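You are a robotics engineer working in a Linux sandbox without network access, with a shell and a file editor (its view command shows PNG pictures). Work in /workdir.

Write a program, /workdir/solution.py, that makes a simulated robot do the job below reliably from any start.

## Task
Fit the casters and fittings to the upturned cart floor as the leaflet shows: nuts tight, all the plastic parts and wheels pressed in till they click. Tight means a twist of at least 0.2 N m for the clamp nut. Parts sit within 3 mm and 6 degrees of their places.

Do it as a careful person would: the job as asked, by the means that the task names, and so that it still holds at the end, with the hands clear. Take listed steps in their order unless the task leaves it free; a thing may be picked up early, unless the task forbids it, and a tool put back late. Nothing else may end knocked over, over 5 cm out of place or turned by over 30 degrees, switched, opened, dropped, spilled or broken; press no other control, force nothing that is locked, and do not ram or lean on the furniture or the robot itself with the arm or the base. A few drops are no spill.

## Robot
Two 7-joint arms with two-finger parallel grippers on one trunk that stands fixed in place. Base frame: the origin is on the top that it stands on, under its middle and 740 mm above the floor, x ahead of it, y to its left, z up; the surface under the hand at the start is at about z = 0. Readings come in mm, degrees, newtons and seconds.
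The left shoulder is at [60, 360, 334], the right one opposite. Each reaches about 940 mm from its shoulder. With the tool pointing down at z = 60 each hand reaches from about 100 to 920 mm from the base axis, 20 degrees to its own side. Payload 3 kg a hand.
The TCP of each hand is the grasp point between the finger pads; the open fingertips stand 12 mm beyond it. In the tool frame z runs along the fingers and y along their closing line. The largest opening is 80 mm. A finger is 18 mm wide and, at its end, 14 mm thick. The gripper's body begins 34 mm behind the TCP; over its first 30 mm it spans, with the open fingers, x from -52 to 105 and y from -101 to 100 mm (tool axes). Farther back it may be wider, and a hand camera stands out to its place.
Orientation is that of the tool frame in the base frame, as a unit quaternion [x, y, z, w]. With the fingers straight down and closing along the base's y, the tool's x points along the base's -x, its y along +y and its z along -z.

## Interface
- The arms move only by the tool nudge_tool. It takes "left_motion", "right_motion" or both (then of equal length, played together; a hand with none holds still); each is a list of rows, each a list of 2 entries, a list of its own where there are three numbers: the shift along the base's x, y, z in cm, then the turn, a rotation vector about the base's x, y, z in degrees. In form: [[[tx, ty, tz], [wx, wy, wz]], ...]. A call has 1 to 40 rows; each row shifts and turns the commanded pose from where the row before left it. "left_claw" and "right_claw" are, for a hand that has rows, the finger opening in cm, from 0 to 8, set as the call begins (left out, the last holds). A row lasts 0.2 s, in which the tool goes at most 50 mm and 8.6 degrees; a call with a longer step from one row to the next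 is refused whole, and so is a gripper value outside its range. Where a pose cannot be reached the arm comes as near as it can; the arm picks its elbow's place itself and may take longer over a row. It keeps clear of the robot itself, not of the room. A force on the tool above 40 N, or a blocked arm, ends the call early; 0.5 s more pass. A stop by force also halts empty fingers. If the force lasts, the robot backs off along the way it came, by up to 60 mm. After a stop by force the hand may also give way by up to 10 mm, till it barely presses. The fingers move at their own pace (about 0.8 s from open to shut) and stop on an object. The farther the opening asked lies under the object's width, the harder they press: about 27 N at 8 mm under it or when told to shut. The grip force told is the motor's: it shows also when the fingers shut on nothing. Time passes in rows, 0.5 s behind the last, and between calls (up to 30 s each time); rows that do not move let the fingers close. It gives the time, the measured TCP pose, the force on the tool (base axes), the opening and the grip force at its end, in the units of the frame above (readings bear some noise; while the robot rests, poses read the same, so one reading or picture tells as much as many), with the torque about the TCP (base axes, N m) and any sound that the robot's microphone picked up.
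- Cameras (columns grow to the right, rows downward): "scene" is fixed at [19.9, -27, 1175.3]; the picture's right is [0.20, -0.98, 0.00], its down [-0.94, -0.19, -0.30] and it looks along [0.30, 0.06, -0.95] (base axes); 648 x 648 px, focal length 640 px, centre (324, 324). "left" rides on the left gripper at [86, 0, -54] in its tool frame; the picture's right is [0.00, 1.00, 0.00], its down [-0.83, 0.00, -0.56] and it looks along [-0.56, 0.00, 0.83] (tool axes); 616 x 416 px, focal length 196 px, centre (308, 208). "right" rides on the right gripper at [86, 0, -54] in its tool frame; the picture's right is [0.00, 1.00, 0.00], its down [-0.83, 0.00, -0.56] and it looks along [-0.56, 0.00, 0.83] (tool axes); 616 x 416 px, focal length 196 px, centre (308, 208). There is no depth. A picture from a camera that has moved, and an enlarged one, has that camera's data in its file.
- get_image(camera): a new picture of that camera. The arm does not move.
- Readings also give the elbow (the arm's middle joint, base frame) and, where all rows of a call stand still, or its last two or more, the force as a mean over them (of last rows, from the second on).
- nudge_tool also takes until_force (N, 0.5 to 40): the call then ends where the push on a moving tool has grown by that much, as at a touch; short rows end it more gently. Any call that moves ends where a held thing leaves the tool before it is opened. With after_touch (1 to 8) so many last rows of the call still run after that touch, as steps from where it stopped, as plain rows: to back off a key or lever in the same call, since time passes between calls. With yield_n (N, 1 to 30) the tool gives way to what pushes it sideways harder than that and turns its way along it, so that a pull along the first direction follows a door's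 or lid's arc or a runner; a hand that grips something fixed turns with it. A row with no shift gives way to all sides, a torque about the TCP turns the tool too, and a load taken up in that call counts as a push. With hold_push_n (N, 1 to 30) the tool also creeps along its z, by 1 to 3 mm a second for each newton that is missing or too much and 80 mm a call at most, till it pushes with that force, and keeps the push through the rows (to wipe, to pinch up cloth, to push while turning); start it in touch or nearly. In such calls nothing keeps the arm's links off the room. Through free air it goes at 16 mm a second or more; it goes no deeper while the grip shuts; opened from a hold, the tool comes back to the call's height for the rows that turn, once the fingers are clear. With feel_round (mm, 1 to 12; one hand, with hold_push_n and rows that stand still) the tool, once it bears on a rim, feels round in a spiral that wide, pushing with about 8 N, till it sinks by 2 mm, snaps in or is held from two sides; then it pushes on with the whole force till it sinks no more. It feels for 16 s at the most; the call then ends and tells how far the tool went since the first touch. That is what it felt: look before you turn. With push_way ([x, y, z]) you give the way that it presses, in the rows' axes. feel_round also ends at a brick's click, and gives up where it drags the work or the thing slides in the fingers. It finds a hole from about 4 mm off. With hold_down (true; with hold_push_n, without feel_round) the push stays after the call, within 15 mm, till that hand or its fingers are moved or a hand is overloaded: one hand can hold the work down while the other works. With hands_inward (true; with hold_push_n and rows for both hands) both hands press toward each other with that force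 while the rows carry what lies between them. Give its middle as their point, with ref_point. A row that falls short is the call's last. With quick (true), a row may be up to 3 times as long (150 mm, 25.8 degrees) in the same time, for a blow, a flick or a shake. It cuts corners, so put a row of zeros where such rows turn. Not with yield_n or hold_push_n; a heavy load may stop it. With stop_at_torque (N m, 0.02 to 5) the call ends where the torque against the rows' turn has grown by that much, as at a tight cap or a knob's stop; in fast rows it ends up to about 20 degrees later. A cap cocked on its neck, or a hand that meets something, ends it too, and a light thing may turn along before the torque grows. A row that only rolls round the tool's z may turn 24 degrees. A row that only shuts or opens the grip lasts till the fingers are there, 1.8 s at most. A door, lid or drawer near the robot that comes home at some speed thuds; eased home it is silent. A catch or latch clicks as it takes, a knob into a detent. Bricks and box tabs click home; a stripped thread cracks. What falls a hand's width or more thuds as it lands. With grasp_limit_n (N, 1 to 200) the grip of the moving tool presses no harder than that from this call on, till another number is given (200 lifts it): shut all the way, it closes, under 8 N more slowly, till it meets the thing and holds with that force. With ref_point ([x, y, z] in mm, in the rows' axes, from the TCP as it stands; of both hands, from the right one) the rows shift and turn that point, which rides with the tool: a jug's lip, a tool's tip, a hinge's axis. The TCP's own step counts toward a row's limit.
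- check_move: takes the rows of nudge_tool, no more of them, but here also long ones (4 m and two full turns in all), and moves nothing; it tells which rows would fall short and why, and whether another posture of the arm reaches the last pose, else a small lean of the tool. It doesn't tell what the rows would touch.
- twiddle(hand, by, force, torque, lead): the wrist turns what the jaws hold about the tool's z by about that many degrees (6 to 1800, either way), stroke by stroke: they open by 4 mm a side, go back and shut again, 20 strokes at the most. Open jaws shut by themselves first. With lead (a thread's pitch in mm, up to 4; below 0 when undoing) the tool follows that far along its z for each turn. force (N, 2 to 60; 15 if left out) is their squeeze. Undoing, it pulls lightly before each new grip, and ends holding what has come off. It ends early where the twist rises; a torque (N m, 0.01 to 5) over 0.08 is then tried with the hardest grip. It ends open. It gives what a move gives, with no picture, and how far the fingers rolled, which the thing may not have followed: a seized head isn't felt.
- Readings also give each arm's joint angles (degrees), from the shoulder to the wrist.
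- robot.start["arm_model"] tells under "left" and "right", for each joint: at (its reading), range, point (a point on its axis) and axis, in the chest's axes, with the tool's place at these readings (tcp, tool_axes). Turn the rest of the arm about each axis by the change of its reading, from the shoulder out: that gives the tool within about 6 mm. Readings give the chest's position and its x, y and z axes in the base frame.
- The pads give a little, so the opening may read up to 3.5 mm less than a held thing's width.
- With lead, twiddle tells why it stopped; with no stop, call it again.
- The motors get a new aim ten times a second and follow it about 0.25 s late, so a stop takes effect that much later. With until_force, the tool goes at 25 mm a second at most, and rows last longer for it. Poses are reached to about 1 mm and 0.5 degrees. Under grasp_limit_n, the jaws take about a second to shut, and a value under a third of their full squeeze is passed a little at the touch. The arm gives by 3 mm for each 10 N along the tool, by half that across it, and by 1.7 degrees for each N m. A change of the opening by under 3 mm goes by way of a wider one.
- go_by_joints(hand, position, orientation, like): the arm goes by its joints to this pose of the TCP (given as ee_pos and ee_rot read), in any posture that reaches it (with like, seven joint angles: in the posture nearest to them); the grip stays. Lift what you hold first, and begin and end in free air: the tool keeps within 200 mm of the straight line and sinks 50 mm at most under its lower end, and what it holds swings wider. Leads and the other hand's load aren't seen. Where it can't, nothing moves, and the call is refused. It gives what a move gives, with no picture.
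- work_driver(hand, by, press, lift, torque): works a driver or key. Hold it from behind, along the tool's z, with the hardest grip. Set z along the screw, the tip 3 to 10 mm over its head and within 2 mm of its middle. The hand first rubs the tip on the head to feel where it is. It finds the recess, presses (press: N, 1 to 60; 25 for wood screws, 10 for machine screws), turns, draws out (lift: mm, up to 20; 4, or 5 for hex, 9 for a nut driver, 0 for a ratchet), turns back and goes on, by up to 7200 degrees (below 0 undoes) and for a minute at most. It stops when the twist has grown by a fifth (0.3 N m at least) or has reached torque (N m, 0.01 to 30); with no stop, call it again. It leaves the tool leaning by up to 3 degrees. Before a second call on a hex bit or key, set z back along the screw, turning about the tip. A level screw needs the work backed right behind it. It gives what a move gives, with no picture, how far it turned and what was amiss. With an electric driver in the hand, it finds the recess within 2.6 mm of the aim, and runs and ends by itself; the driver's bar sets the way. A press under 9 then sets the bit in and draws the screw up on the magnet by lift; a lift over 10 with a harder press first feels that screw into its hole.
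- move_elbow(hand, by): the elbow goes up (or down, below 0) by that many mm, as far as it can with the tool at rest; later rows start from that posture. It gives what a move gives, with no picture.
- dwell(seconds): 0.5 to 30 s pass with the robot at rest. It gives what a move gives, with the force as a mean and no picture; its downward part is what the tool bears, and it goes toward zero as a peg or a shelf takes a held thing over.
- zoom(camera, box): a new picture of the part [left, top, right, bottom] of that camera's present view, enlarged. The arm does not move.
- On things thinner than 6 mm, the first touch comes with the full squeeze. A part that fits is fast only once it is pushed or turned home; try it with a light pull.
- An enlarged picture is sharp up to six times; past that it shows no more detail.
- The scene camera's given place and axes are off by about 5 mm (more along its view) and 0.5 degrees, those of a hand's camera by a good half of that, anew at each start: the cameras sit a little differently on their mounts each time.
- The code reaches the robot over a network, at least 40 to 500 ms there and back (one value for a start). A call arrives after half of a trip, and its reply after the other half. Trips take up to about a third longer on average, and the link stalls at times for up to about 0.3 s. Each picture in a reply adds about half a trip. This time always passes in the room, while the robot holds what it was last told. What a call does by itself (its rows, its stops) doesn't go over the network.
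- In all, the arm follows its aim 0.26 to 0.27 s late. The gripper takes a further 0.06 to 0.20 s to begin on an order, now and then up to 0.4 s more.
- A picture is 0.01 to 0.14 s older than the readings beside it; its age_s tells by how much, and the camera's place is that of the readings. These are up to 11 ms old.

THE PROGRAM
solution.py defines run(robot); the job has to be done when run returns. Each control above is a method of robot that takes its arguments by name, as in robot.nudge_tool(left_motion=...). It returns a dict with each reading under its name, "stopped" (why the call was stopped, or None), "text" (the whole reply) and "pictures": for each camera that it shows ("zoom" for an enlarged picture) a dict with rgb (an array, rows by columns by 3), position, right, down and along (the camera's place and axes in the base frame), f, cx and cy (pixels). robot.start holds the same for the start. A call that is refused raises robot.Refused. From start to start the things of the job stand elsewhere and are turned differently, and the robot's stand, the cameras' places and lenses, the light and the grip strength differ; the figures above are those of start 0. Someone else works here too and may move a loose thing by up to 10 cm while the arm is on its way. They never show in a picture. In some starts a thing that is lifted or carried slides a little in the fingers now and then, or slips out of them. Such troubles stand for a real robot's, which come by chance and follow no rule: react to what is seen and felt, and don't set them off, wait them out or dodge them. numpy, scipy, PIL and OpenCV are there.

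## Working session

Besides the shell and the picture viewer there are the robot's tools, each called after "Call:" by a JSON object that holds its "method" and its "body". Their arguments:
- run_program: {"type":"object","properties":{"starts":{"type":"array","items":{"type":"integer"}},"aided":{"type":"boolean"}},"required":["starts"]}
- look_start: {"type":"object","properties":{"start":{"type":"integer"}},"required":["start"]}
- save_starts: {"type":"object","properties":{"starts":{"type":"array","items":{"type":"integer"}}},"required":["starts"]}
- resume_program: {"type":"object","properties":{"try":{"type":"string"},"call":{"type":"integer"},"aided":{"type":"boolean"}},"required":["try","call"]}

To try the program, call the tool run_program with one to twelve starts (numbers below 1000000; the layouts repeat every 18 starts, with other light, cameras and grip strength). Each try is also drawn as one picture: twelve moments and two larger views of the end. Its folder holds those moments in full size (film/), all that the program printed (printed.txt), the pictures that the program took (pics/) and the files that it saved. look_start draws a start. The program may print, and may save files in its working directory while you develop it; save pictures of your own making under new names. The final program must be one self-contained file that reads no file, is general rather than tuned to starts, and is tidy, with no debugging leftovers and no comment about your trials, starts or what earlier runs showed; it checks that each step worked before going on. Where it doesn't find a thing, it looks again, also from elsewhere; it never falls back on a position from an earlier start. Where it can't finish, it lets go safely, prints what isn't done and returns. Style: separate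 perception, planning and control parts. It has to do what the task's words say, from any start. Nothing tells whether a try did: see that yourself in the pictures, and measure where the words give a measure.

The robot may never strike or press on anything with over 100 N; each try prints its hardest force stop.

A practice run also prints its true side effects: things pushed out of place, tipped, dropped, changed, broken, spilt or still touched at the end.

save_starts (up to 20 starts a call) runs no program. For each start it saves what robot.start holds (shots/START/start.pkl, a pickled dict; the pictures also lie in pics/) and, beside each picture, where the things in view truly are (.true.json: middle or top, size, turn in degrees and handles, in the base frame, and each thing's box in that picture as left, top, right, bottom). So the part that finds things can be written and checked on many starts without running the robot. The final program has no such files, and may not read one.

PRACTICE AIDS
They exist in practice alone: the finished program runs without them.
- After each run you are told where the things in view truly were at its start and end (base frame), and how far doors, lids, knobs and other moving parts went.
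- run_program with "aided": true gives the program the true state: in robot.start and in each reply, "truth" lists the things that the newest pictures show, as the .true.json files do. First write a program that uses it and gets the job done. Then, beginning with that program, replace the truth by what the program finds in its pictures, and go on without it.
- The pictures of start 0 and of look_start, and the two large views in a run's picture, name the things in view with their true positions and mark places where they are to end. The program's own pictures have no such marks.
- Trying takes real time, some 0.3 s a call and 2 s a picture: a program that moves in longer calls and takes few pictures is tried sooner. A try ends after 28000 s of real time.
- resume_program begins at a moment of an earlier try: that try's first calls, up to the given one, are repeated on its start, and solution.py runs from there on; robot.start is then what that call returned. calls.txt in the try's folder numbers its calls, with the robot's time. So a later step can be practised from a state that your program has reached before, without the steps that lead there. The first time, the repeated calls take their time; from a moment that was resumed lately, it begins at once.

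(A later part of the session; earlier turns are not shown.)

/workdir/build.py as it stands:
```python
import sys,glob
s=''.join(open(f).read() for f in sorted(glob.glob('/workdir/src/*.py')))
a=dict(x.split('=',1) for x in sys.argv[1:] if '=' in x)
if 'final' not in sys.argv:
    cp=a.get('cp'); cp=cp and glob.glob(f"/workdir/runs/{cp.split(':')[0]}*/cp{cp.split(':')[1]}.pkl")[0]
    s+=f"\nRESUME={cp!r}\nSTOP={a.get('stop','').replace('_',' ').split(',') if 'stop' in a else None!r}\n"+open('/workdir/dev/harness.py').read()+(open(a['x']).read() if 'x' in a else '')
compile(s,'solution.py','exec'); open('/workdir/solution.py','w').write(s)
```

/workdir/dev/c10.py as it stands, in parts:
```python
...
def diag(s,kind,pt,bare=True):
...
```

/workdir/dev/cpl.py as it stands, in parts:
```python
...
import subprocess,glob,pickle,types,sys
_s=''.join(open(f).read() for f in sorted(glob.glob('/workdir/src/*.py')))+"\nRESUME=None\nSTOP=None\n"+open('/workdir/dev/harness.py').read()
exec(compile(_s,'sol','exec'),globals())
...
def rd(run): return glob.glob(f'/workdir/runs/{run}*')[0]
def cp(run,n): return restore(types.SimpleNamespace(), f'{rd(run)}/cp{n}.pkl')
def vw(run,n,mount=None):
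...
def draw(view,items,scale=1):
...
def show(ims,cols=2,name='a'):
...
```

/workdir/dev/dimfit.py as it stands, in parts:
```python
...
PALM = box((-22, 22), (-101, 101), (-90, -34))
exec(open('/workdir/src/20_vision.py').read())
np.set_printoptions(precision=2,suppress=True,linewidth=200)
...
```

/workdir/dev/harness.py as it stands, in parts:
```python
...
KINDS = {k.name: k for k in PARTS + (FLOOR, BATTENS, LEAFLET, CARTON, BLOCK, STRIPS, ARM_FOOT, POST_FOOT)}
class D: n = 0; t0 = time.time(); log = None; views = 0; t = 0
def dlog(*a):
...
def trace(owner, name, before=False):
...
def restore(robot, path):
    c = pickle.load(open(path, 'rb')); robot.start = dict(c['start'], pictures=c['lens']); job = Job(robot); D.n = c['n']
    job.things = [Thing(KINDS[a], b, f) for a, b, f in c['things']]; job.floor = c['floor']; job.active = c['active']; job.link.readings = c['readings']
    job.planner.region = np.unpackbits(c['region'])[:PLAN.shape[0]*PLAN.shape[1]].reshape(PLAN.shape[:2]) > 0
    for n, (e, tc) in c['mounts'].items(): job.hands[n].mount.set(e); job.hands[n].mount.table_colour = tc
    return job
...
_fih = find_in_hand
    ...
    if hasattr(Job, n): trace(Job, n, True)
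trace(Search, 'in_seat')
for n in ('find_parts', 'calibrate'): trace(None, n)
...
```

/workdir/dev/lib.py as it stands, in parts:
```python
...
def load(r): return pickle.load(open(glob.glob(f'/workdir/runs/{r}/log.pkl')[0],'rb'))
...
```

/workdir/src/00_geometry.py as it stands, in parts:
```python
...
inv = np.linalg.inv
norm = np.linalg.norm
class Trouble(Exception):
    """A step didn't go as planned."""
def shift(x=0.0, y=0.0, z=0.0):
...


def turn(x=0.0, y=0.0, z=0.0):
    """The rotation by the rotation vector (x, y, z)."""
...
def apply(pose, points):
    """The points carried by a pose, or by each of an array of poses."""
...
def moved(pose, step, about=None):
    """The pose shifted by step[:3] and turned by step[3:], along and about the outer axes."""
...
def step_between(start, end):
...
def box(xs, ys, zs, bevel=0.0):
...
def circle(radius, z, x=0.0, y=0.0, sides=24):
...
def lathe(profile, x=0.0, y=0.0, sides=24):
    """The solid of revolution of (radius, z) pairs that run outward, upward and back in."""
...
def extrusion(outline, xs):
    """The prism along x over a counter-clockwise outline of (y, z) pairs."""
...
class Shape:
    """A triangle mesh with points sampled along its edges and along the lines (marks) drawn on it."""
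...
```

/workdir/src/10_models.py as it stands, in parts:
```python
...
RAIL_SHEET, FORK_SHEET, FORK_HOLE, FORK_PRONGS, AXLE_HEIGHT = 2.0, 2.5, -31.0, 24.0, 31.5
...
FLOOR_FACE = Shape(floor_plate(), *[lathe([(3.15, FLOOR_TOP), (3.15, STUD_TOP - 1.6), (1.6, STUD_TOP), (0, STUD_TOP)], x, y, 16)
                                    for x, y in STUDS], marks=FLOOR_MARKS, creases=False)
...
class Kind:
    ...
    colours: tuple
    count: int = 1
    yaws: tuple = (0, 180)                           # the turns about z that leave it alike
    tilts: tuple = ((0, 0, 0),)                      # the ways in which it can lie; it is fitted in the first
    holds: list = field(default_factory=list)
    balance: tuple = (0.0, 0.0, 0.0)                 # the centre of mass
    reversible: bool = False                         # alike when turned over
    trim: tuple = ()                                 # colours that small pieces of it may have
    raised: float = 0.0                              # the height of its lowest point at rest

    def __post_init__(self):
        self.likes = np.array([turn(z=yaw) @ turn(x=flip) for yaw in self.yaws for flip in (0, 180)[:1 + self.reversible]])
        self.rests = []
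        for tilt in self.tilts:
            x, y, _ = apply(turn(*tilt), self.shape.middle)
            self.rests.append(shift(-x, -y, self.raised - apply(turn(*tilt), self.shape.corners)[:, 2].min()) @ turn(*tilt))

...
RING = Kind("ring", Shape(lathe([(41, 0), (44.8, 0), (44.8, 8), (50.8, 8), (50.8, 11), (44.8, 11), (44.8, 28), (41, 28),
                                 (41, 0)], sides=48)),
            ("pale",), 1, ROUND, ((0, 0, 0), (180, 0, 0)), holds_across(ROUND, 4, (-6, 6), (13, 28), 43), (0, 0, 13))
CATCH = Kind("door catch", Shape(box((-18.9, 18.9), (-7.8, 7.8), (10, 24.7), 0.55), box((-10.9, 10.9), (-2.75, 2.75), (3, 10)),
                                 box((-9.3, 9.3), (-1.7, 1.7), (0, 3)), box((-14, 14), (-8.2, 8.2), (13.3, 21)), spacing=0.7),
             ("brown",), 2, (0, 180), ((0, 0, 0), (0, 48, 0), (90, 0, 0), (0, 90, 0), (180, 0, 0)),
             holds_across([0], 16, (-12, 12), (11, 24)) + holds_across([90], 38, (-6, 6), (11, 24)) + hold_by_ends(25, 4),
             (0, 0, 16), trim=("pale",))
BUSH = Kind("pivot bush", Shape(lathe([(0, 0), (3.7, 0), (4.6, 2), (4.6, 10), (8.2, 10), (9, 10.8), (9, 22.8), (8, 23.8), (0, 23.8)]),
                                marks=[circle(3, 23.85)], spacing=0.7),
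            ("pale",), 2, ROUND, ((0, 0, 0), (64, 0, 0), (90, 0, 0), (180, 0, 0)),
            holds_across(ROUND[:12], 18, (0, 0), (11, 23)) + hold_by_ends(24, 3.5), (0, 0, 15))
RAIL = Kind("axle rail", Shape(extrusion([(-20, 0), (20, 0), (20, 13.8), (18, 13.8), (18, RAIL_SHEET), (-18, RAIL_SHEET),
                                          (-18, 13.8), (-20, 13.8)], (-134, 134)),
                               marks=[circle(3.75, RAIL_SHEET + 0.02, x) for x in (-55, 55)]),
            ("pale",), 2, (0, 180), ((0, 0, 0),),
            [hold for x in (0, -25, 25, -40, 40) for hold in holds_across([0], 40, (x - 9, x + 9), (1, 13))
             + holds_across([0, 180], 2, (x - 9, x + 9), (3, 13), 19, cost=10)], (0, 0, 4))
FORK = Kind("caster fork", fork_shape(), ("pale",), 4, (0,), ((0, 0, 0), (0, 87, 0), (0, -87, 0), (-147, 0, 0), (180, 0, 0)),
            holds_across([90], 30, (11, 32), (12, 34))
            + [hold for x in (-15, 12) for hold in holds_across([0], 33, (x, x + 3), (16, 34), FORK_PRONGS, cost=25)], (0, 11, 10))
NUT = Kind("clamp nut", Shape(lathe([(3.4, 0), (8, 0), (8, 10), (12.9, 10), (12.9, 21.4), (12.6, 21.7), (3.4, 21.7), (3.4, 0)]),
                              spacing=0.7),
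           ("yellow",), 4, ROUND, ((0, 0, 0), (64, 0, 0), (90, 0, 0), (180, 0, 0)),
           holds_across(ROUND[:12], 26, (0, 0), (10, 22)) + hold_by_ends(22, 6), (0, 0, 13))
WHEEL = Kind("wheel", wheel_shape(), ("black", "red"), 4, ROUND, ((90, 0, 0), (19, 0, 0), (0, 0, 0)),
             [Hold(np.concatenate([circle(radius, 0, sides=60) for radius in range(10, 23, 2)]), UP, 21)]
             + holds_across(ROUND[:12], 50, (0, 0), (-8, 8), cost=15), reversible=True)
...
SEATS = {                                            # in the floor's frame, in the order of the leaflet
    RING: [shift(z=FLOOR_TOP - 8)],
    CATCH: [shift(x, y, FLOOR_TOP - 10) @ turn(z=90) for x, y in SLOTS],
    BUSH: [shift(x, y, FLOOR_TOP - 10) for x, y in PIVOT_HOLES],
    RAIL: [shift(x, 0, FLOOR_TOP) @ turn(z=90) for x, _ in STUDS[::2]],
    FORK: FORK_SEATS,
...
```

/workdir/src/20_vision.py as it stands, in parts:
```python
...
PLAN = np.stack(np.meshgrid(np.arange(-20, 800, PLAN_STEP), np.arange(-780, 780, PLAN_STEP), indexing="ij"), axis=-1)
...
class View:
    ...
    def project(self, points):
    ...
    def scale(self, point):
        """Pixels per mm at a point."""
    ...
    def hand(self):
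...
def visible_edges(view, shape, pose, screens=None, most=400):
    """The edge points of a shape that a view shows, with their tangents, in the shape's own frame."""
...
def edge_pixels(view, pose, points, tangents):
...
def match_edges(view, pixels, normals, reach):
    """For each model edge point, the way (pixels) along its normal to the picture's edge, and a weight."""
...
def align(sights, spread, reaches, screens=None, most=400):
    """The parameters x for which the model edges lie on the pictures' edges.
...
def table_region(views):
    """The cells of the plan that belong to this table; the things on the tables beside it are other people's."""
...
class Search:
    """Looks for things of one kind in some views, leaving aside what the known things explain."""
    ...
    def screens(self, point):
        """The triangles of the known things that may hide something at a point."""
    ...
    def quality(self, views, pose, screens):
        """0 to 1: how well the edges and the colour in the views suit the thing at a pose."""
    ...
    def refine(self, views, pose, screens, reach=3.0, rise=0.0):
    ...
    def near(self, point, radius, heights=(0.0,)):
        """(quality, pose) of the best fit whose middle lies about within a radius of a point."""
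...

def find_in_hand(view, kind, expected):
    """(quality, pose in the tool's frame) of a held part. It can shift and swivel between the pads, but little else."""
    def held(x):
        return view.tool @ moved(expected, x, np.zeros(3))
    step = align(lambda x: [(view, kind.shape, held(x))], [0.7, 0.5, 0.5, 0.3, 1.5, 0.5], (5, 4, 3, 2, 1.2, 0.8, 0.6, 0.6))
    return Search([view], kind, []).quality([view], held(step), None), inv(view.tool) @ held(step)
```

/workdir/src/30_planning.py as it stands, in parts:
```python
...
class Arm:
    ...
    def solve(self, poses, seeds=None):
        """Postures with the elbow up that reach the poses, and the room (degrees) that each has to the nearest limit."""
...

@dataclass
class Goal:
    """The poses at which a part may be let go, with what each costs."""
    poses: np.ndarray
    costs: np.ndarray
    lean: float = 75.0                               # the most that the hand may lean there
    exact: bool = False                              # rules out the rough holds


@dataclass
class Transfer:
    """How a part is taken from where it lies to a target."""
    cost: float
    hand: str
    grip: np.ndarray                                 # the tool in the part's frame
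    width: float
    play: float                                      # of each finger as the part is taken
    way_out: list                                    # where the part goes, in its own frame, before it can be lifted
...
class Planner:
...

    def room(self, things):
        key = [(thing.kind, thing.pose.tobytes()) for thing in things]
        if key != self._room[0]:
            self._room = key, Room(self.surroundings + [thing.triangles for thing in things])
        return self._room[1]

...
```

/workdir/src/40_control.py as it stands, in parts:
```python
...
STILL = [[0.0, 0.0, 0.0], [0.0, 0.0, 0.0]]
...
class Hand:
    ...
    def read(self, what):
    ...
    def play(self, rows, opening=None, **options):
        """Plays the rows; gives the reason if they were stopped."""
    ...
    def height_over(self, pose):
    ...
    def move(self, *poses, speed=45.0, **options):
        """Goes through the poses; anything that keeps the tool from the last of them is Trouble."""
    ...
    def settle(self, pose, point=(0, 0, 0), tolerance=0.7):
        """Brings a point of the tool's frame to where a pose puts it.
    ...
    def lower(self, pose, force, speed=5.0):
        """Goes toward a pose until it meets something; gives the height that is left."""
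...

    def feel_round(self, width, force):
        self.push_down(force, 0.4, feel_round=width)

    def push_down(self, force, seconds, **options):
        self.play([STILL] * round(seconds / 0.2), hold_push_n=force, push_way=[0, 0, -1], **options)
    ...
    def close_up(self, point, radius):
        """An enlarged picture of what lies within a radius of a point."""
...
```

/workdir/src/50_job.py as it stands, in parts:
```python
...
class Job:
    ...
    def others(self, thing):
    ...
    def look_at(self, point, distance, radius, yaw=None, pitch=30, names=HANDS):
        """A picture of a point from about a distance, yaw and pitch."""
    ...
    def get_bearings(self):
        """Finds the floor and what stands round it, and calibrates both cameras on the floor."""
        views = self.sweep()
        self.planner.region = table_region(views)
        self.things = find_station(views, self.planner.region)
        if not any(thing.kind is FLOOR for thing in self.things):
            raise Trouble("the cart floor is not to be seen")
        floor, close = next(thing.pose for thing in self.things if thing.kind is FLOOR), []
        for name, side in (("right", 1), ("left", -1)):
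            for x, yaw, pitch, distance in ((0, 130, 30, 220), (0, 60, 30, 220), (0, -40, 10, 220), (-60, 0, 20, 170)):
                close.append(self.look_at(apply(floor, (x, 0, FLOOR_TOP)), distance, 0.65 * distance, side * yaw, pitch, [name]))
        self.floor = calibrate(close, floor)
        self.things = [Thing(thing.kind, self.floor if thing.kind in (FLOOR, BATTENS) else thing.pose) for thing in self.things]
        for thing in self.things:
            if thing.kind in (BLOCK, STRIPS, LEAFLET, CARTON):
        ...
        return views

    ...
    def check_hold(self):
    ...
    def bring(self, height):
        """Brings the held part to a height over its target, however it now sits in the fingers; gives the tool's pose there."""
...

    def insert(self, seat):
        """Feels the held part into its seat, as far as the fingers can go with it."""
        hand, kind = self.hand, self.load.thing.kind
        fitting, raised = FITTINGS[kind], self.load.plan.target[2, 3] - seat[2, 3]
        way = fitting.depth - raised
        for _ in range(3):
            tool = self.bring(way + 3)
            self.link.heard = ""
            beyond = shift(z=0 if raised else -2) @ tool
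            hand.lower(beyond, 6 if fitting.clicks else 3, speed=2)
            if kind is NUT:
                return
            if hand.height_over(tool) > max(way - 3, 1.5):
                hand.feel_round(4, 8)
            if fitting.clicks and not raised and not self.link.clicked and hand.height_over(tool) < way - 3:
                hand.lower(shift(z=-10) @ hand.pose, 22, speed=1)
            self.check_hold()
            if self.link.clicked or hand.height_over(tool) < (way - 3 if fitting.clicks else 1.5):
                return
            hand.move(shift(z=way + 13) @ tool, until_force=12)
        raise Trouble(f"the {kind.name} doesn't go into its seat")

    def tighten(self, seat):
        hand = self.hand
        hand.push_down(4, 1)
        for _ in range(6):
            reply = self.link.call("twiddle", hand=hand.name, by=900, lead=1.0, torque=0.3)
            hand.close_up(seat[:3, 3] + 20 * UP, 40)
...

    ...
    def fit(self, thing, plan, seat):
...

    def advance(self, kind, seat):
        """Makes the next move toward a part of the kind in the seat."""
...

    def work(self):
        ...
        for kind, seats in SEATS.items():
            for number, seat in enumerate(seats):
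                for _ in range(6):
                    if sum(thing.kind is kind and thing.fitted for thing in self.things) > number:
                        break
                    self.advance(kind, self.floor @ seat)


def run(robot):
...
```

```bash
cd /workdir && export OMP_NUM_THREADS=1 OPENBLAS_NUM_THREADS=1; W=600 ./L 017 226 226;  W=600 ./L 017 252 253; cat > dev/t3.py <<'E'
from cpl import *
job=cp('017',255); F=job.floor
ims=[]
for n,k in ((230,0),(255,1)):
    v=vw('017',n); ims.append(draw(v,[(RAIL.shape,F@SEATS[RAIL][k])]))
for n in (221,273):
    v=vw('017',n); kn,e,h=pickle.load(open(rd('017')+f'/h{n}.pkl','rb')); ims.append(draw(v,[(KINDS[kn].shape,v.tool@h),(FLOOR_FACE,F)]+[(RAIL.shape,F@SEATS[RAIL][0])]*(n>250)))
show(ims)
E
cd dev; python t3.py
```

```text
[226 t422] l 2 [0. 0. 0.] {hold_push_n: 8, feel_round: 4} (503.1,137.8,32.2 y-90.8 p-0.6) F [-8.2, -8.1, 5.3] M [-0.18, -0.05, -0.18] w 40.0 the left tool went since the first touch: [-0.1, 1.3, -1.5] {the left tool went since the first touch: [-0.1, 1.3, -1.5]}
[252 t470] l 2 [0. 0. 0.] {hold_push_n: 8, feel_round: 4} (372.1,134.8,34.8 y-90.3 p-0.6) F [-0.2, -1.2, -2.3] M [-0.08, -0.06, -0.01] w 1.6 stopped in row 2 (left hand): it sank and bears again, or is held from two sides; the commanded pose is now the measured one the left tool went since the first touch: [-0.4, -1.4, -19.4] {the left tool went since the first touch: [-0.4, -1.4, -19.4]}
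[253 t471] l 1 [0. 0. 0.] {claw: 0.9} (372.2,134.7,34.9 y-90.3 p-0.6) F [0.4, -0.1, 0.1] M [0.03, 0.0, -0.01] w 9.7 
```

View /workdir/view/a.png

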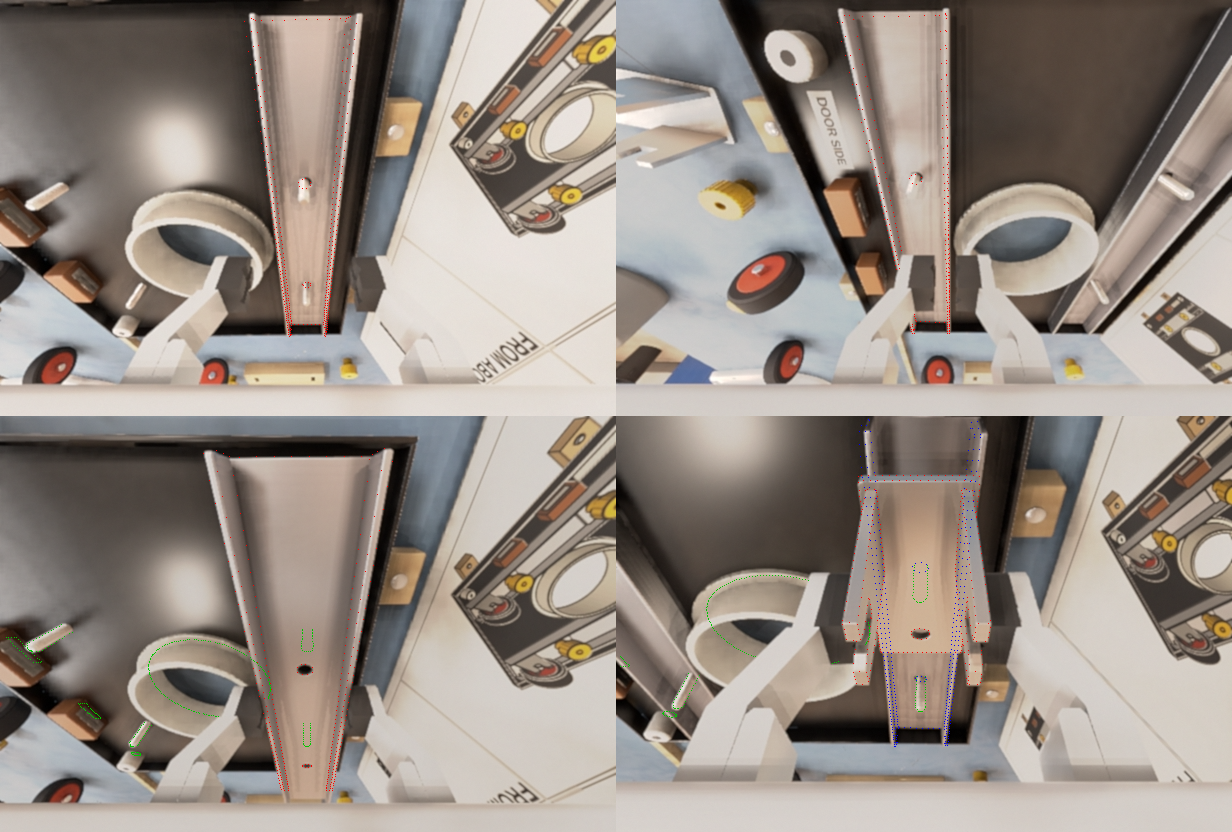

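```bash
cd /workdir && export OMP_NUM_THREADS=1 OPENBLAS_NUM_THREADS=1 && cat > dev/dimf.py <<'E'
from cpl import *
from scipy.optimize import least_squares
def dimfit(make, d0, items, spread=(1,1,1,.5,1,.5), reaches=(1.5,1,.8,.6,.6)):
    """items: (view, pose, screens); per-item free pose"""
    d=np.array(d0,float); poses=[p.copy() for _,p in items]; n=len(d)
    for reach in reaches:
        S=make(d); Sd=[make(d+e*0.02) for e in np.eye(n)]
        rows=[];rhs=[];ws=[]
        for k,(v,_) in enumerate(items):
            pose=poses[k]; pts,tan=visible_edges(v,S,pose,None,3000)
            idx=np.array([np.argmin(norm(S.points-p,axis=1)) for p in pts])
            px,nm=edge_pixels(v,pose,pts,tan); sc=v.scale(apply(pose,pts.mean(0))); way,w=match_edges(v,px,nm,max(2,reach*sc))
            J=np.zeros((len(pts),n+6*len(items)))
            for j,T in enumerate(Sd):
                from scipy.spatial import cKDTree
                dd,ii=cKDTree(T.points).query(pts); q=np.where(dd[:,None]<0.05,T.points[ii],pts)
                J[:,j]=np.sum((v.project(apply(pose,q))-px)*nm,1)/0.02
            for j in range(6): J[:,n+6*k+j]=np.sum((v.project(apply(moved(pose,np.eye(6)[j]*.01),pts))-px)*nm,1)/.01
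            rows.append(J/sc); rhs.append(way/sc); ws.append(w**2)
        J=np.vstack(rows); r=np.concatenate(rhs); w=np.concatenate(ws); x=np.zeros(J.shape[1])
        P=np.diag(np.r_[np.ones(n)*.2,np.tile(1/np.array(spread)**2,len(items))])
        for tol in (1,.6,.4,.3):
            W=w/(1+((r-J@x)/tol)**2)**2; x=np.linalg.solve(J.T*W@J+P,J.T*W@r)
        d+=x[:n]; poses=[moved(p,x[n+6*k:n+6*k+6]) for k,p in enumerate(poses)]
        print(d)
    return d,poses
def held(run,n):
    v=vw(run,n); kn,e,h=pickle.load(open(rd(run)+f'/h{n}.pkl','rb')); return v,v.tool@h
E
cat > dev/t4.py <<'E'
from dimf import *
job=cp('017',255); F=job.floor
def rail(d):
    L,W,H,hx,hr,t=d
    return Shape(extrusion([(-W,0),(W,0),(W,H),(W-t,H),(W-t,2),(t-W,2),(t-W,H),(-W,H)],(-L,L)),marks=[circle(hr,2.02,x) for x in (-hx,hx)],spacing=.9)
items=[held('017',221),held('017',249)]
for n,c in ((209,(391.4,520.2)),(237,(547.8,499.7))):
    v=vw('017',n); items.append((v,Search([v],RAIL,[]).near(np.r_[c,7],9)[1]))
d,poses=dimfit(rail,[134,20,13.8,55,3.75,2],items)
for (v,p),q in zip(items,poses): print(step_between(p,q))
show([draw(v,[(rail(d),p)],2)[100:700,300:900] for (v,_),p in zip(items,poses)])
E
cd dev; python t4.py
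```

```text
= near axle rail q0.66 axle rail@[390.8 520.2   6.9]L0 was [391.4 520.2   7. ]
= near axle rail q0.69 axle rail@[546.3 497.5   6.9]L0 was [547.8 499.7   7. ]
[134.07  20.37  13.25  55.2    3.34   2.29]
[134.08  20.43  13.17  55.07   3.31   2.34]
[134.09  20.46  13.08  55.01   3.32   2.35]
[134.11  20.49  13.03  54.94   3.32   2.36]
[134.09  20.51  13.02  54.92   3.31   2.36]
[-0.01 -0.13 -0.17 -0.1  -0.28  0.01]
[-0.37  0.96  0.14 -0.46  0.06  0.09]
[ 0.34  0.02 -0.24 -0.17 -2.89 -0.04]
[ 0.1  -0.05 -0.51  0.45  0.57  0.14]
```

View /workdir/view/a.png

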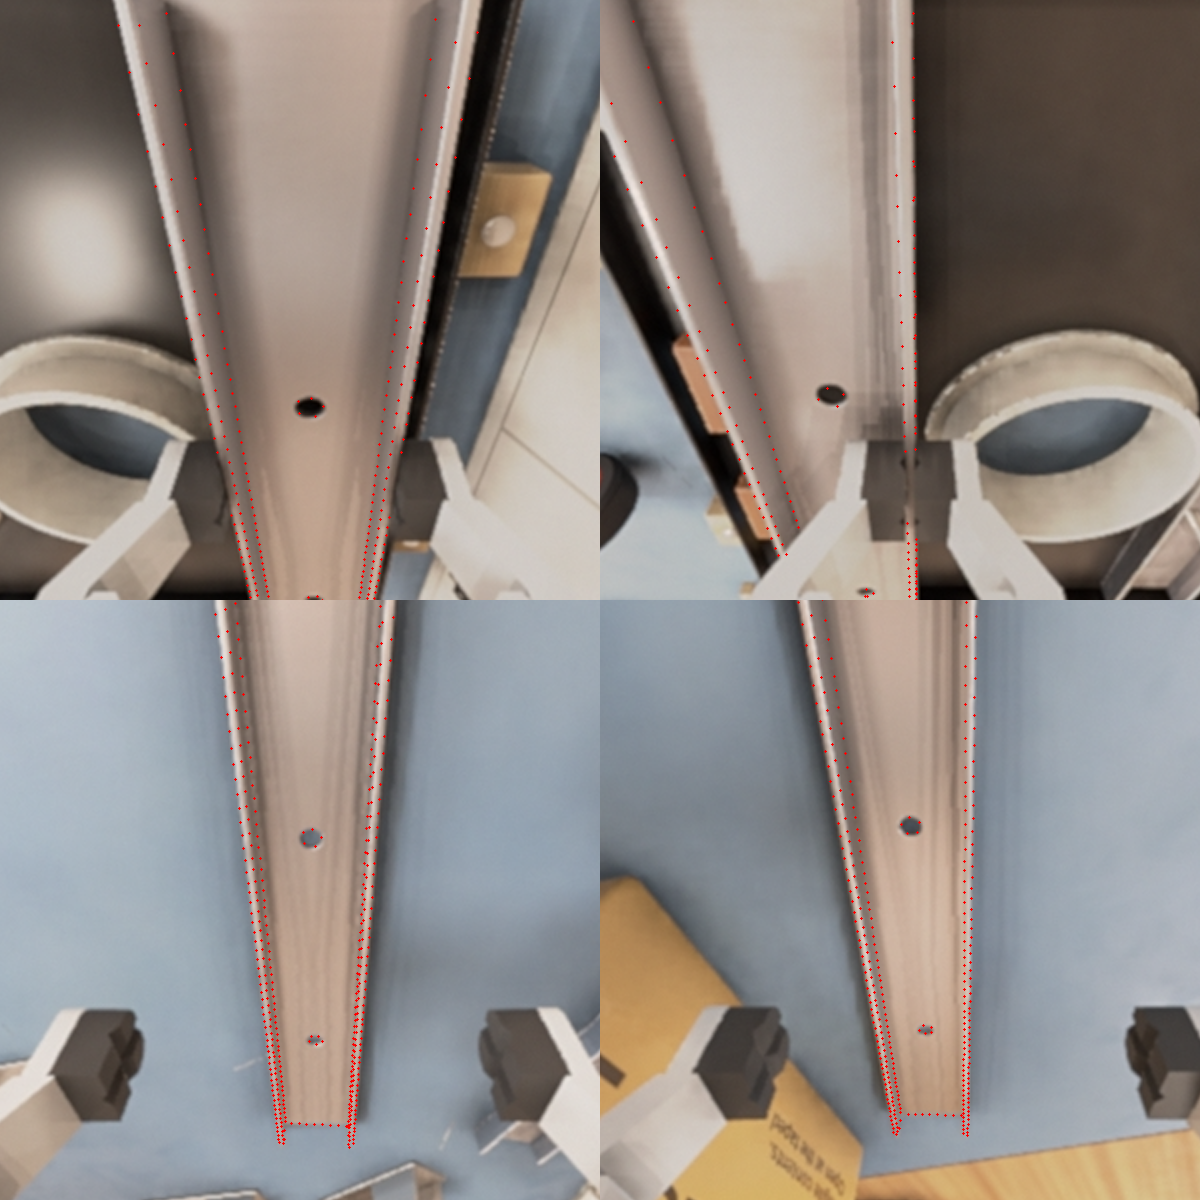

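```bash
cd /workdir && export OMP_NUM_THREADS=1 OPENBLAS_NUM_THREADS=1 && cat > dev/exp4.py <<'E'

def experiment(job):
    D.n = 273; job.active = 'left'; hand = job.hand; hand.play([STILL])
    _, _, ih = pickle.load(open(glob.glob('/workdir/runs/017*/h273.pkl')[0], 'rb'))
    seat = job.floor @ SEATS[FORK][0]; hole = apply(ih, (0, FORK_HOLE, 0))
    def start(dx, dy):
        nonlocal ih
        hand.move(shift(z=26) @ seat @ inv(ih))
        v = hand.close_up(apply(hand.pose @ ih, FORK.shape.middle), 62); q, ih = find_in_hand(v, FORK, ih)
        hand.close_up(apply(hand.pose @ ih, (0, FORK_HOLE, 0)), 14)
        tool = seat @ inv(ih); hand.settle(shift(dx, dy, 20) @ tool, hole, 0.5); return tool
    def rep(tag, tool): dlog('##', tag, apply(hand.pose, hole) - apply(tool, hole), step_between(tool, hand.pose)[3:])
    for dx, dy in ((1.5, 0), (0, -1.5), (-1.2, 1.2)):
        t = start(dx, dy); rep('from', t); hand.play([[[0, 0, -.1], [0, 0, 0]]] * 6, yield_n=1); rep('A', t)
        t = start(dx, dy); rep('from', t); hand.push_down(3, 2, yield_n=1); rep('B', t)
        t = start(dx, dy); rep('from', t); hand.push_down(4, .4, feel_round=3); rep('C', t)
    start(0, 0)
E
python build.py cp=017_start2:255 x=dev/exp4.py
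```

```text
(no output)
```

Call:
{"method": "resume_program", "body": {"try": "017_start2", "call": 273}}

```text
start 2: the program ran to its end; ended at 620 s after 75 calls; force stops 0; side effects: cf fork2 is still touched; picture: runs/018_start2/film.png
truly, at the start (base frame, mm): axle rail middle [391.0, 520.0, 7.0], turned -90.0 degrees; axle rail middle [547.0, 497.0, 7.0], turned -109.0 degrees; caster fork middle [195.0, 193.0, 20.0], turned -102.0 degrees; caster fork middle [311.0, 266.0, 20.0], turned -75.0 degrees; caster fork middle [435.0, 293.0, 20.0], turned -44.0 degrees; caster fork middle [240.0, 428.0, 20.0], turned 106.0 degrees; canister ring middle [483.0, -98.0, 14.0], turned -91.0 degrees; door catch middle [370.0, -125.0, 13.0], turned -8.0 degrees; door catch middle [279.0, -424.0, 13.0], turned 81.0 degrees; pivot bush middle [453.0, -183.0, 12.0], turned 11.0 degrees; pivot bush middle [338.0, -404.0, 12.0], turned -143.0 degrees; clamp nut middle [158.0, -5.0, 11.0], turned 60.0 degrees; clamp nut middle [221.0, 131.0, 11.0], turned -58.0 degrees; clamp nut middle [359.0, -294.0, 11.0], turned 88.0 degrees; clamp nut middle [567.0, -212.0, 11.0], turned -2.0 degrees; small wheel middle [141.0, -150.0, 25.0], turned 10.0 degrees
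truly, at the end (base frame, mm): axle rail middle [502.0, 97.0, 24.0], turned -90.0 degrees; axle rail middle [353.0, 97.0, 24.0], turned 90.0 degrees; caster fork middle [195.0, 193.0, 20.0], turned -102.0 degrees; caster fork middle [502.0, 183.0, 58.0], turned 0.0 degrees; canister ring middle [427.0, 96.0, 23.0], turned -31.0 degrees; door catch middle [309.0, 132.0, 20.0], turned -90.0 degrees; door catch middle [309.0, 60.0, 20.0], turned 90.0 degrees; pivot bush middle [309.0, -24.0, 19.0], turned -96.0 degrees; clamp nut middle [158.0, -5.0, 11.0], turned 60.0 degrees; clamp nut middle [221.0, 131.0, 11.0], turned -58.0 degrees; clamp nut middle [359.0, -294.0, 11.0], turned 88.0 degrees; clamp nut middle [567.0, -212.0, 11.0], turned -2.0 degrees; small wheel middle [141.0, -150.0, 25.0], turned 10.0 degrees; small wheel middle [216.0, 50.0, 25.0], turned -85.0 degrees; small wheel middle [353.0, -205.0, 25.0], turned -103.0 degrees; small wheel middle [236.0, -315.0, 25.0], turned 22.0 degrees
fitted 7 calls 348 sim 620 real 518
```

```bash
cd /workdir && W=260 ./L 018 | grep -E '##|in_hand|yield|feel'
```

```text
[276 t502] = in_hand caster fork q0.56 [ 0.06 0.03 -0.17 -0.01 -0.02 -0.07]
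[278 t505] ## from [ 1.28 0.2 20.26] [-0.19 -0.2 -0.24]
[279 t507] l 6 [ 0. 0. -6.] {yield_n: 1} (503.3,199.6,61.0 y-90.3 p0.3) F [-1.9, 0.1, -0.4] M [-0.02, 0.04, -0.1] w 30.1 
[279 t507] ## A [ 0.97 0. 14.16] [-0.19 -0.04 -0.4 ]
[281 t508] = in_hand caster fork q0.56 [ 0.05 -0. -0.06 -0. -0. -0. ]
[288 t518] ## from [ 1.28 -0.25 19.83] [-0.19 -0.04 0.09]
[289 t521] l 10 [0. 0. 0.] {hold_push_n: 3, yield_n: 1} (502.8,198.7,59.5 y-89.8 p0.3) F [-0.8, -0.1, 2.5] M [0.04, 0.07, 0.01] w 30.1 
[289 t521] ## B [ 0.8 -0.85 12.73] [-0.19 0.12 0.09]
[291 t522] = in_hand caster fork q0.55 [ 0.09 0.02 -0.03 0.01 -0. -0.03]
[293 t525] ## from [ 1.83 0.29 20.95] [0.29 0.13 0.11]
[294 t530] l 2 [0. 0. 0.] {hold_push_n: 4, feel_round: 3} (503.0,199.5,47.6 y-91.3 p0.4) F [0.3, 0.1, 0.4] M [0.03, -0.03, -0.01] w 30.1 stopped in row 2 (left hand): it sank and bears again, or is held from two sides; the commanded pose is now the measured on
[294 t530] ## C [-0.17 0.1 0.79] [-0.12 0.05 -1.35]
[296 t531] = in_hand caster fork q0.57 [ 0.02 0. -0.05 -0. -0.06 0.01]
[298 t534] ## from [ 0.13 -1.61 20.28] [-0.17 0.05 -0.06]
[299 t537] l 6 [ 0. 0. -6.] {yield_n: 1} (502.0,198.2,60.4 y-90.0 p0.4) F [1.2, 0.3, -0.5] M [0.01, 0.0, 0.0] w 30.1 
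[299 t537] ## A [-0.07 -1.21 13.68] [-0.17 0.05 -0.06]
[301 t538] = in_hand caster fork q0.58 [ 0.02 0.01 -0.02 -0. -0. 0.02]
[306 t545] ## from [-0.11 -1.09 19.95] [ 0.23 0.13 -0.07]
[307 t548] l 10 [0. 0. 0.] {hold_push_n: 3, yield_n: 1} (501.7,198.0,59.5 y-90.0 p0.7) F [-0.4, 1.1, 3.0] M [-0.08, 0.1, 0.0] w 30.1 
[307 t548] ## B [-0.45 -1.23 12.52] [ 0.15 0.21 -0.07]
[309 t548] = in_hand caster fork q0.54 [-0.07 -0.02 0. 0.02 0.01 -0.04]
[317 t560] ## from [-0.16 -1.69 19.41] [ 0.16 0.23 -0.03]
[318 t564] l 2 [0. 0. 0.] {hold_push_n: 4, feel_round: 3} (502.2,198.3,58.3 y-89.8 p1.0) F [-0.6, 0.6, -1.0] M [-0.01, -0.04, 0.0] w 30.1 stopped in row 2 (left hand): it sank and bears again, or is held from two sides; the commanded pose is now the measured o
[318 t564] ## C [ 0.14 -0.87 11.11] [0.41 0.31 0.13]
[320 t565] = in_hand caster fork q0.58 [ 0.06 -0. 0.02 -0.01 0.03 0.05]
[323 t569] ## from [-0.93 0.86 20.08] [-0.05 -0.02 0.08]
[324 t572] l 6 [ 0. 0. -6.] {yield_n: 1} (501.4,199.8,61.5 y-89.8 p0.5) F [0.4, -0.7, -0.8] M [0.02, 0.0, -0.01] w 30.1 
[324 t572] ## A [-0.45 0.46 14.68] [-0.05 -0.18 0.08]
[326 t573] = in_hand caster fork q0.56 [ 0.02 0.03 -0.01 0.01 0.01 -0.03]
[331 t580] ## from [-1.49 1.12 20.22] [0.03 0.39 0.11]
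[332 t582] l 10 [0. 0. 0.] {hold_push_n: 3, yield_n: 1} (501.0,200.0,59.5 y-89.8 p0.4) F [0.6, 0.1, 0.2] M [-0.03, 0.02, 0.04] w 30.1 
[332 t582] ## B [-1.17 0.64 12.76] [-0.13 0.55 0.11]
[334 t584] = in_hand caster fork q0.56 [-0.08 -0.04 -0.01 0.03 -0.07 -0.01]
[337 t588] ## from [-1.44 1.01 19.47] [-0.03 -0.39 0.11]
[338 t608] l 2 [0. 0. 0.] {hold_push_n: 4, feel_round: 3} (502.8,198.6,47.5 y-90.4 p0.5) F [-0.3, 0.5, -0.1] M [-0.03, -0.02, -0.01] w 30.1 stopped in row 2 (left hand): it sank and bears again, or is held from two sides; the commanded pose is now the measured
[338 t608] ## C [ 0.38 -0.83 0.74] [-0.12 0.02 -0.45]
[340 t609] = in_hand caster fork q0.56 [-0.02 0.03 -0.09 0.06 -0.14 0.09]
```

```bash
cd /workdir && export OMP_NUM_THREADS=1 OPENBLAS_NUM_THREADS=1
python - <<'E'
p='/workdir/src/10_models.py'; s=open(p).read()
s=s.replace('''(-18, 13.8), (-20, 13.8)], (-134, 134)),
                               marks=[circle(3.75, RAIL_SHEET + 0.02, x) for x in (-55, 55)]),''','''(-18, 13.8), (-20, 13.8)], (-134, 134)), spacing=2.5),''')
s=s.replace('''19, cost=10)], (0, 0, 4))''','''19, cost=10)], (0, 0, 4),
            details=[Shape(lathe([(7, RAIL_SHEET), (3.6, RAIL_SHEET), (3.6, 0), (7, 0)], x, sides=60)) for x in (-55, 55)])''')
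s=s.replace('''    raised: float = 0.0  ''','''    details: list = field(default_factory=list)      # shapes of the holes that the main shape leaves out
    raised: float = 0.0  ''')
open(p,'w').write(s)

p='/workdir/src/20_vision.py'; s=open(p).read()
a=s.index('def find_in_hand(')
s=s[:a]+'''def find_in_hand(view, kind, expected):
    """(quality, pose in the tool's frame) of a held part. It can slide and swivel between the pads, but little else."""
    def fit_from(start):
        def held(x):
            return view.tool @ moved(start, x, np.zeros(3))
        step = align(lambda x: [(view, shape, held(x)) for shape in [kind.shape, *kind.details]],
                     [1.5, 0.5, 0.7, 0.3, 1.5, 0.5], (5, 4, 3, 2, 1.2, 0.8, 0.6, 0.6))
        return Search([view], kind, []).quality([view], held(step), None), inv(view.tool) @ held(step)

    best = fit_from(expected)
    if best[0] < 0.5:
        for x, z, swivel in itertools.product((0, -6, 6), (0, 5), (0, -12, 12)):
            best = max(best, fit_from(shift(x, 0, z) @ turn(y=swivel) @ expected), key=lambda fit: fit[0])
    return best
'''
open(p,'w').write(s)

p='/workdir/src/30_planning.py'; s=open(p).read()
s=s.replace('''    def room(self, things):''','''    def set_table(self, region):
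        """Takes note of the table, of the wall behind it and of the tables beside it, whose things are not looked at."""
        (_, right), (back, left) = PLAN[region].min(axis=0), PLAN[region].max(axis=0)
        self.region = region
        self.surroundings = [box((back + 20, 940), (-940, 940), (0, 900)),
                             box((0, 940), (left + 50, 940), (0, 125)), box((0, 940), (-940, right - 50), (0, 125))]

    def room(self, things):''')
open(p,'w').write(s)

p='/workdir/src/50_job.py'; s=open(p).read()
s=s.replace("self.planner.region = table_region(views)","self.planner.set_table(table_region(views))")
a=s.index('@dataclass\nclass Fitting'); b=s.index('@dataclass\nclass Load')
s=s[:a]+'''@dataclass
class Fitting:
    """How a kind of part goes into its seat. Heights count from the seat."""
    depth: float                                     # the height of the first possible touch
    caught: float                                    # the height under which it is surely on its way in
    clicks: bool = False
    let_go: tuple = (0,)                             # the heights at which the fingers may open
    lean: float = 56.0                               # the most that the hand may lean
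    carrier: Kind = None                             # the part whose play moves the seat


FITTINGS = {RING: Fitting(8, 5, True), CATCH: Fitting(10, 6, True), BUSH: Fitting(10, 6.5, True, (3, 5)),
            RAIL: Fitting(20, 14, let_go=(0, 4, 8, 12)), FORK: Fitting(18, 4, carrier=RAIL), NUT: Fitting(15.5, 16.5, lean=2),
            WHEEL: Fitting(33, 7, True, carrier=FORK)}


'''+s[b:]
a=s.index('    def insert(self'); b=s.index('    def tighten(self')
s=s[:a]+'''    def insert(self, seat):
        """Feels the held part into its seat, as far as the fingers can go with it."""
        hand, plan, kind = self.hand, self.load.plan, self.load.thing.kind
        fitting, target = FITTINGS[kind], plan.target
        raised = target[2, 3] - seat[2, 3]

        def caught():
            return self.link.clicked or raised + hand.height_over(tool) < fitting.caught

        for askew in (0, 0.7, -0.7, 0):
            plan.target = target @ turn(z=askew * (kind is FORK))
            tool = self.bring(fitting.depth - raised + 3)
            self.link.heard = ""
            hand.lower(shift(z=0 if raised else -2) @ tool, 6 if fitting.clicks else 3, speed=2)
            if not caught():
                hand.push_down(4, 1.6, yield_n=1)
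            if not caught():
                hand.push_down(5, 0.4, feel_round=3)
            if caught() and fitting.clicks and not raised and not self.link.clicked:
                hand.lower(shift(z=-10) @ hand.pose, 22, speed=1)
            self.check_hold()
            if caught():
                return
            hand.move(shift(z=fitting.depth - raised + 13) @ tool, until_force=12)
        raise Trouble(f"the {kind.name} doesn't go into its seat")

'''+s[b:]
s=s.replace('''    def advance(self, kind, seat):''','''    def true_seat(self, kind, seat):
        """The seat, moved along with the part that carries it."""
        carriers = [thing for thing in self.things if thing.kind is FITTINGS[kind].carrier and thing.fitted]
        if not carriers:
            return seat
        carrier = min(carriers, key=lambda thing: norm(thing.middle - seat[:3, 3]))
        view = self.look_at(seat[:3, 3], 150, 75, pitch=34)
        search = Search([view], carrier.kind, self.others(carrier))
        seen = search.refine([view], carrier.pose, search.screens(carrier.middle), 2.5)
        step = step_between(seat, seen @ inv(carrier.pose) @ seat)
        return moved(seat, step) if norm(step[:3]) < 3 and norm(step[3:]) < 3 else seat

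    def advance(self, kind, seat):''')
s=s.replace('''            for number, seat in enumerate(seats):
                for _ in range(6):
                    if sum(thing.kind is kind and thing.fitted for thing in self.things) > number:
                        break
                    self.advance(kind, self.floor @ seat)''','''            for number, seat in enumerate(seats):
                if sum(thing.kind is kind and thing.fitted for thing in self.things) <= number:
                    seat = self.true_seat(kind, self.floor @ seat)
                for _ in range(6):
                    if sum(thing.kind is kind and thing.fitted for thing in self.things) > number:
                        break
                    self.advance(kind, seat)''')
open(p,'w').write(s)
p='/workdir/src/40_control.py'; s=open(p).read()
s=s.replace('''    def feel_round(self, width, force):
        self.push_down(force, 0.4, feel_round=width)

''','')
open(p,'w').write(s)
p='/workdir/dev/harness.py'; s=open(p).read()
s=s.replace("job.planner.region = np.unpackbits(c['region'])[:PLAN.shape[0]*PLAN.shape[1]].reshape(PLAN.shape[:2]) > 0","job.planner.set_table(np.unpackbits(c['region'])[:PLAN.shape[0]*PLAN.shape[1]].reshape(PLAN.shape[:2]) > 0)")
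s=s.replace("trace(Search, 'in_seat')","trace(Search, 'in_seat'); trace(Job, 'true_seat')")
open(p,'w').write(s)
E
cat > dev/t5.py <<'E'
from cpl import *
for n in (221,249):
    v=vw('017',n); kn,e,h=pickle.load(open(rd('017')+f'/h{n}.pkl','rb'))
    for dx in (0,-3,3,7):
        q,p=_fih(v,RAIL,shift(dx)@e); print(n,dx,round(q,2),step_between(e,p))
E
cd dev; python t5.py; cd ..; python build.py cp=017_start2:255
```

```text
Traceback (most recent call last):
  File "/workdir/dev/t5.py", line 5, in <module>
    q,p=_fih(v,RAIL,shift(dx)@e); print(n,dx,round(q,2),step_between(e,p))
        ^^^^
NameError: name '_fih' is not defined
```

Call:
{"method": "resume_program", "body": {"try": "017_start2", "call": 255}}

```text
start 2: the program ran to its end; ended at 583 s after 61 calls; force stops 0; side effects: none; picture: runs/019_start2/film.png
truly, at the start (base frame, mm): axle rail middle [391.0, 520.0, 7.0], turned -90.0 degrees; axle rail middle [547.0, 497.0, 7.0], turned -109.0 degrees; caster fork middle [195.0, 193.0, 20.0], turned -102.0 degrees; caster fork middle [311.0, 266.0, 20.0], turned -75.0 degrees; caster fork middle [435.0, 293.0, 20.0], turned -44.0 degrees; caster fork middle [240.0, 428.0, 20.0], turned 106.0 degrees; canister ring middle [483.0, -98.0, 14.0], turned -91.0 degrees; door catch middle [370.0, -125.0, 13.0], turned -8.0 degrees; door catch middle [279.0, -424.0, 13.0], turned 81.0 degrees; pivot bush middle [453.0, -183.0, 12.0], turned 11.0 degrees; pivot bush middle [338.0, -404.0, 12.0], turned -143.0 degrees; clamp nut middle [158.0, -5.0, 11.0], turned 60.0 degrees; clamp nut middle [221.0, 131.0, 11.0], turned -58.0 degrees; clamp nut middle [359.0, -294.0, 11.0], turned 88.0 degrees; clamp nut middle [567.0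, -212.0, 11.0], turned -2.0 degrees; small wheel middle [141.0, -150.0, 25.0], turned 10.0 degrees
truly, at the end (base frame, mm): axle rail middle [502.0, 97.0, 24.0], turned -91.0 degrees; axle rail middle [353.0, 97.0, 24.0], turned 90.0 degrees; caster fork middle [195.0, 193.0, 20.0], turned -102.0 degrees; caster fork middle [503.0, 183.0, 39.0], turned -2.0 degrees; canister ring middle [427.0, 96.0, 23.0], turned -31.0 degrees; door catch middle [309.0, 60.0, 20.0], turned 90.0 degrees; pivot bush middle [309.0, -24.0, 19.0], turned -96.0 degrees; clamp nut middle [158.0, -5.0, 11.0], turned 60.0 degrees; clamp nut middle [221.0, 131.0, 11.0], turned -58.0 degrees; clamp nut middle [359.0, -294.0, 11.0], turned 88.0 degrees; clamp nut middle [567.0, -212.0, 11.0], turned -2.0 degrees; small wheel middle [141.0, -150.0, 25.0], turned 10.0 degrees; small wheel middle [216.0, 50.0, 25.0], turned -85.0 degrees; small wheel middle [353.0, -205.0, 25.0], turned -103.0 degrees; small wheel middle [236.0, -315.0, 25.0], turned 22.0 degrees; caster base leaflet middle [671.0, 96.0, 133.0], turned -90.0 degrees
EXC Trouble('the caster fork is not to be seen in its seat')
fitted 7 calls 316 sim 582 real 295
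```

```bash
cd /workdir && export OMP_NUM_THREADS=1 OPENBLAS_NUM_THREADS=1 && cat > K <<'E'
#!/bin/bash
# short log: drops plain moves
/workdir/L "$@" | grep -v -E '\] [lr] [0-9]+ \[[^]]*\] (\{claw: [0-9.]*\} |\{uf: (4|12)\} )?\([^)]*\) F \[[^]]*\] M \[[^]]*\] w [0-9.]+ $'
E
chmod +x K; W=230 ./K 019; cd dev; sed -i 's/_fih(/find_in_hand(/' t5.py; python t5.py | grep -v in_hand; cat > t3.py <<'E'
from cpl import *
import os
job=cp('017',255); F=job.floor
ns=sorted(int(f[1:-4]) for f in os.listdir(rd('019')) if f[0]=='v'); print(ns)
show([draw(vw('019',n),[(RAIL.shape,F@SEATS[RAIL][0])]+[(FORK.shape,F@SEATS[FORK][0])]*(n>ns[1])) for n in ns[:1]+ns[-3:]])
E
python t3.py; rm -f ../h*.pkl h*.pkl
```

```text
[255 t0] > look_at [501.93 182.21 19. ],150,75
[261 t480] = true_seat caster fork,(501.9,182.2,19.0 y0.2 p180.0) -> (501.9,183.3,19.0 y0.5 p180.0)
[261 t480] CP caster fork [501.94 183.33 19. ]
[261 t480] > fit caster fork@[434.2 293.7 19.9]L0,<left c7 w30 p6.0,6.0 o0 to(501.8,200.8,47.4 y-89.5 p0.0)>,(501.9,183.3,19.0 y0.5 p180.0)
[268 t490] = near caster fork q0.65 caster fork@[435.1 293.6 19.9]L0 was [434.2 293.7 19.9]
[277 t506] > insert (501.9,183.3,19.0 y0.5 p180.0)
[283 t512] = in_hand caster fork q0.58 [ 0.37 -0.16 -0.22 0.01 0.12 0.05]
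[286 t517] l 12 [ 0.05 -0.43 -23.16] {uf: 3} (502.1,200.5,65.6 y-89.4 p-0.2) F [-0.4, 0.5, -1.3] M [0.0, -0.02, 0.0] w 30.1 TOUCH 4 ( 
[287 t520] l 8 [0. 0. 0.] {hold_push_n: 4, yield_n: 1} (502.3,200.3,59.6 y-89.4 p-0.2) F [-0.3, 0.6, 4.2] M [-0.04, 0.13, 0.01] w 30.1 
[288 t537] l 2 [0. 0. 0.] {hold_push_n: 5, feel_round: 3} (501.2,200.6,59.7 y-89.0 p-0.3) F [1.0, -12.7, 3.7] M [-0.01, 0.08, 0.1] w 30.1 the left tool went since the first touch: [-0.7, 0.3, 0.1] {the left tool went since the fir
[294 t542] = in_hand caster fork q0.59 [ 0.01 -0.01 -0.21 -0. -0.26 -0.05]
[297 t548] l 12 [ -0.13 0.03 -22.09] {uf: 3} (503.4,200.3,65.2 y-88.5 p-0.4) F [-0.9, 0.0, -0.9] M [-0.05, -0.01, 0.0] w 30.1 TOUCH 3 ( 
[298 t550] l 8 [0. 0. 0.] {hold_push_n: 4, yield_n: 1} (502.3,200.0,59.5 y-88.9 p0.0) F [-1.2, -0.1, 1.3] M [0.1, 0.08, 0.02] w 30.1 
[299 t555] l 2 [0. 0. 0.] {hold_push_n: 5, feel_round: 3} (502.3,198.2,59.4 y-90.7 p0.1) F [0.7, 0.5, -0.1] M [0.03, 0.02, 0.0] w 30.1 stopped in row 2 (left hand): it sank and bears again, or is held from two sides; the commanded
[304 t559] = in_hand caster fork q0.58 [-0.12 0.01 -0.01 0.01 -0.1 0.02]
[306 t564] l 12 [ -0.13 0.23 -23.67] {uf: 3} (502.5,200.0,59.4 y-90.1 p0.2) F [0.1, -0.7, 0.4] M [-0.03, -0.01, 0.04] w 30.1 TOUCH 7 ( 
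[307 t567] l 8 [0. 0. 0.] {hold_push_n: 4, yield_n: 1} (502.7,200.5,59.4 y-90.4 p0.2) F [0.4, -0.4, 2.7] M [0.01, 0.06, 0.0] w 30.1 
[308 t571] l 2 [0. 0. 0.] {hold_push_n: 5, feel_round: 3} (503.7,200.5,47.6 y-91.8 p0.0) F [0.5, 0.2, 0.8] M [0.0, 0.01, 0.01] w 30.1 stopped in row 2 (left hand): it sank and bears again, or is held from two sides; the commanded 
[311 t575] = in_seat (501.9,183.3,19.0 y0.5 p180.0),18 -> [0.00,(501.6,183.3,36.5 y-0.5 p180.0)]
[311 t575] > look_at [501.94 183.33 38.9 ],182.06,72.06
[316 t582] = in_seat (501.9,183.3,19.0 y0.5 p180.0),18 -> [0.00,(501.9,182.8,34.0 y0.4 p180.0)]
[316 t582] ! fit TROUBLE the caster fork is not to be seen in its seat
[316 t582] Traceback (most recent call last):
[316 t582] mounts [array([ 1.34, -1.23, 1.56, 0.05, -0.06, -0.03]), array([ 0.97, 0.59, -4.12, 0.13, 0.06, 0.15])]
221 0 0.67 [-0.86  0.15 -0.15  0.    0.1  -0.3 ]
221 -3 0.64 [-1.53  0.13  0.12  0.01  0.04 -0.34]
221 3 0.58 [ 3.02  0.16 -0.7   0.   -0.5  -0.37]
221 7 0.54 [ 6.17  0.1  -0.21  0.01 -0.09 -0.33]
249 0 0.58 [ 0.94  0.13  0.21  0.01  0.39 -0.08]
249 -3 0.56 [-3.1   0.29 -0.11  0.01  0.13 -0.17]
249 3 0.65 [ 2.02  0.21  0.03  0.01  0.18 -0.15]
249 7 0.53 [ 6.81  0.28 -0.69  0.01 -0.68 -0.19]
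[261, 268, 283, 294, 304, 311, 316]
```

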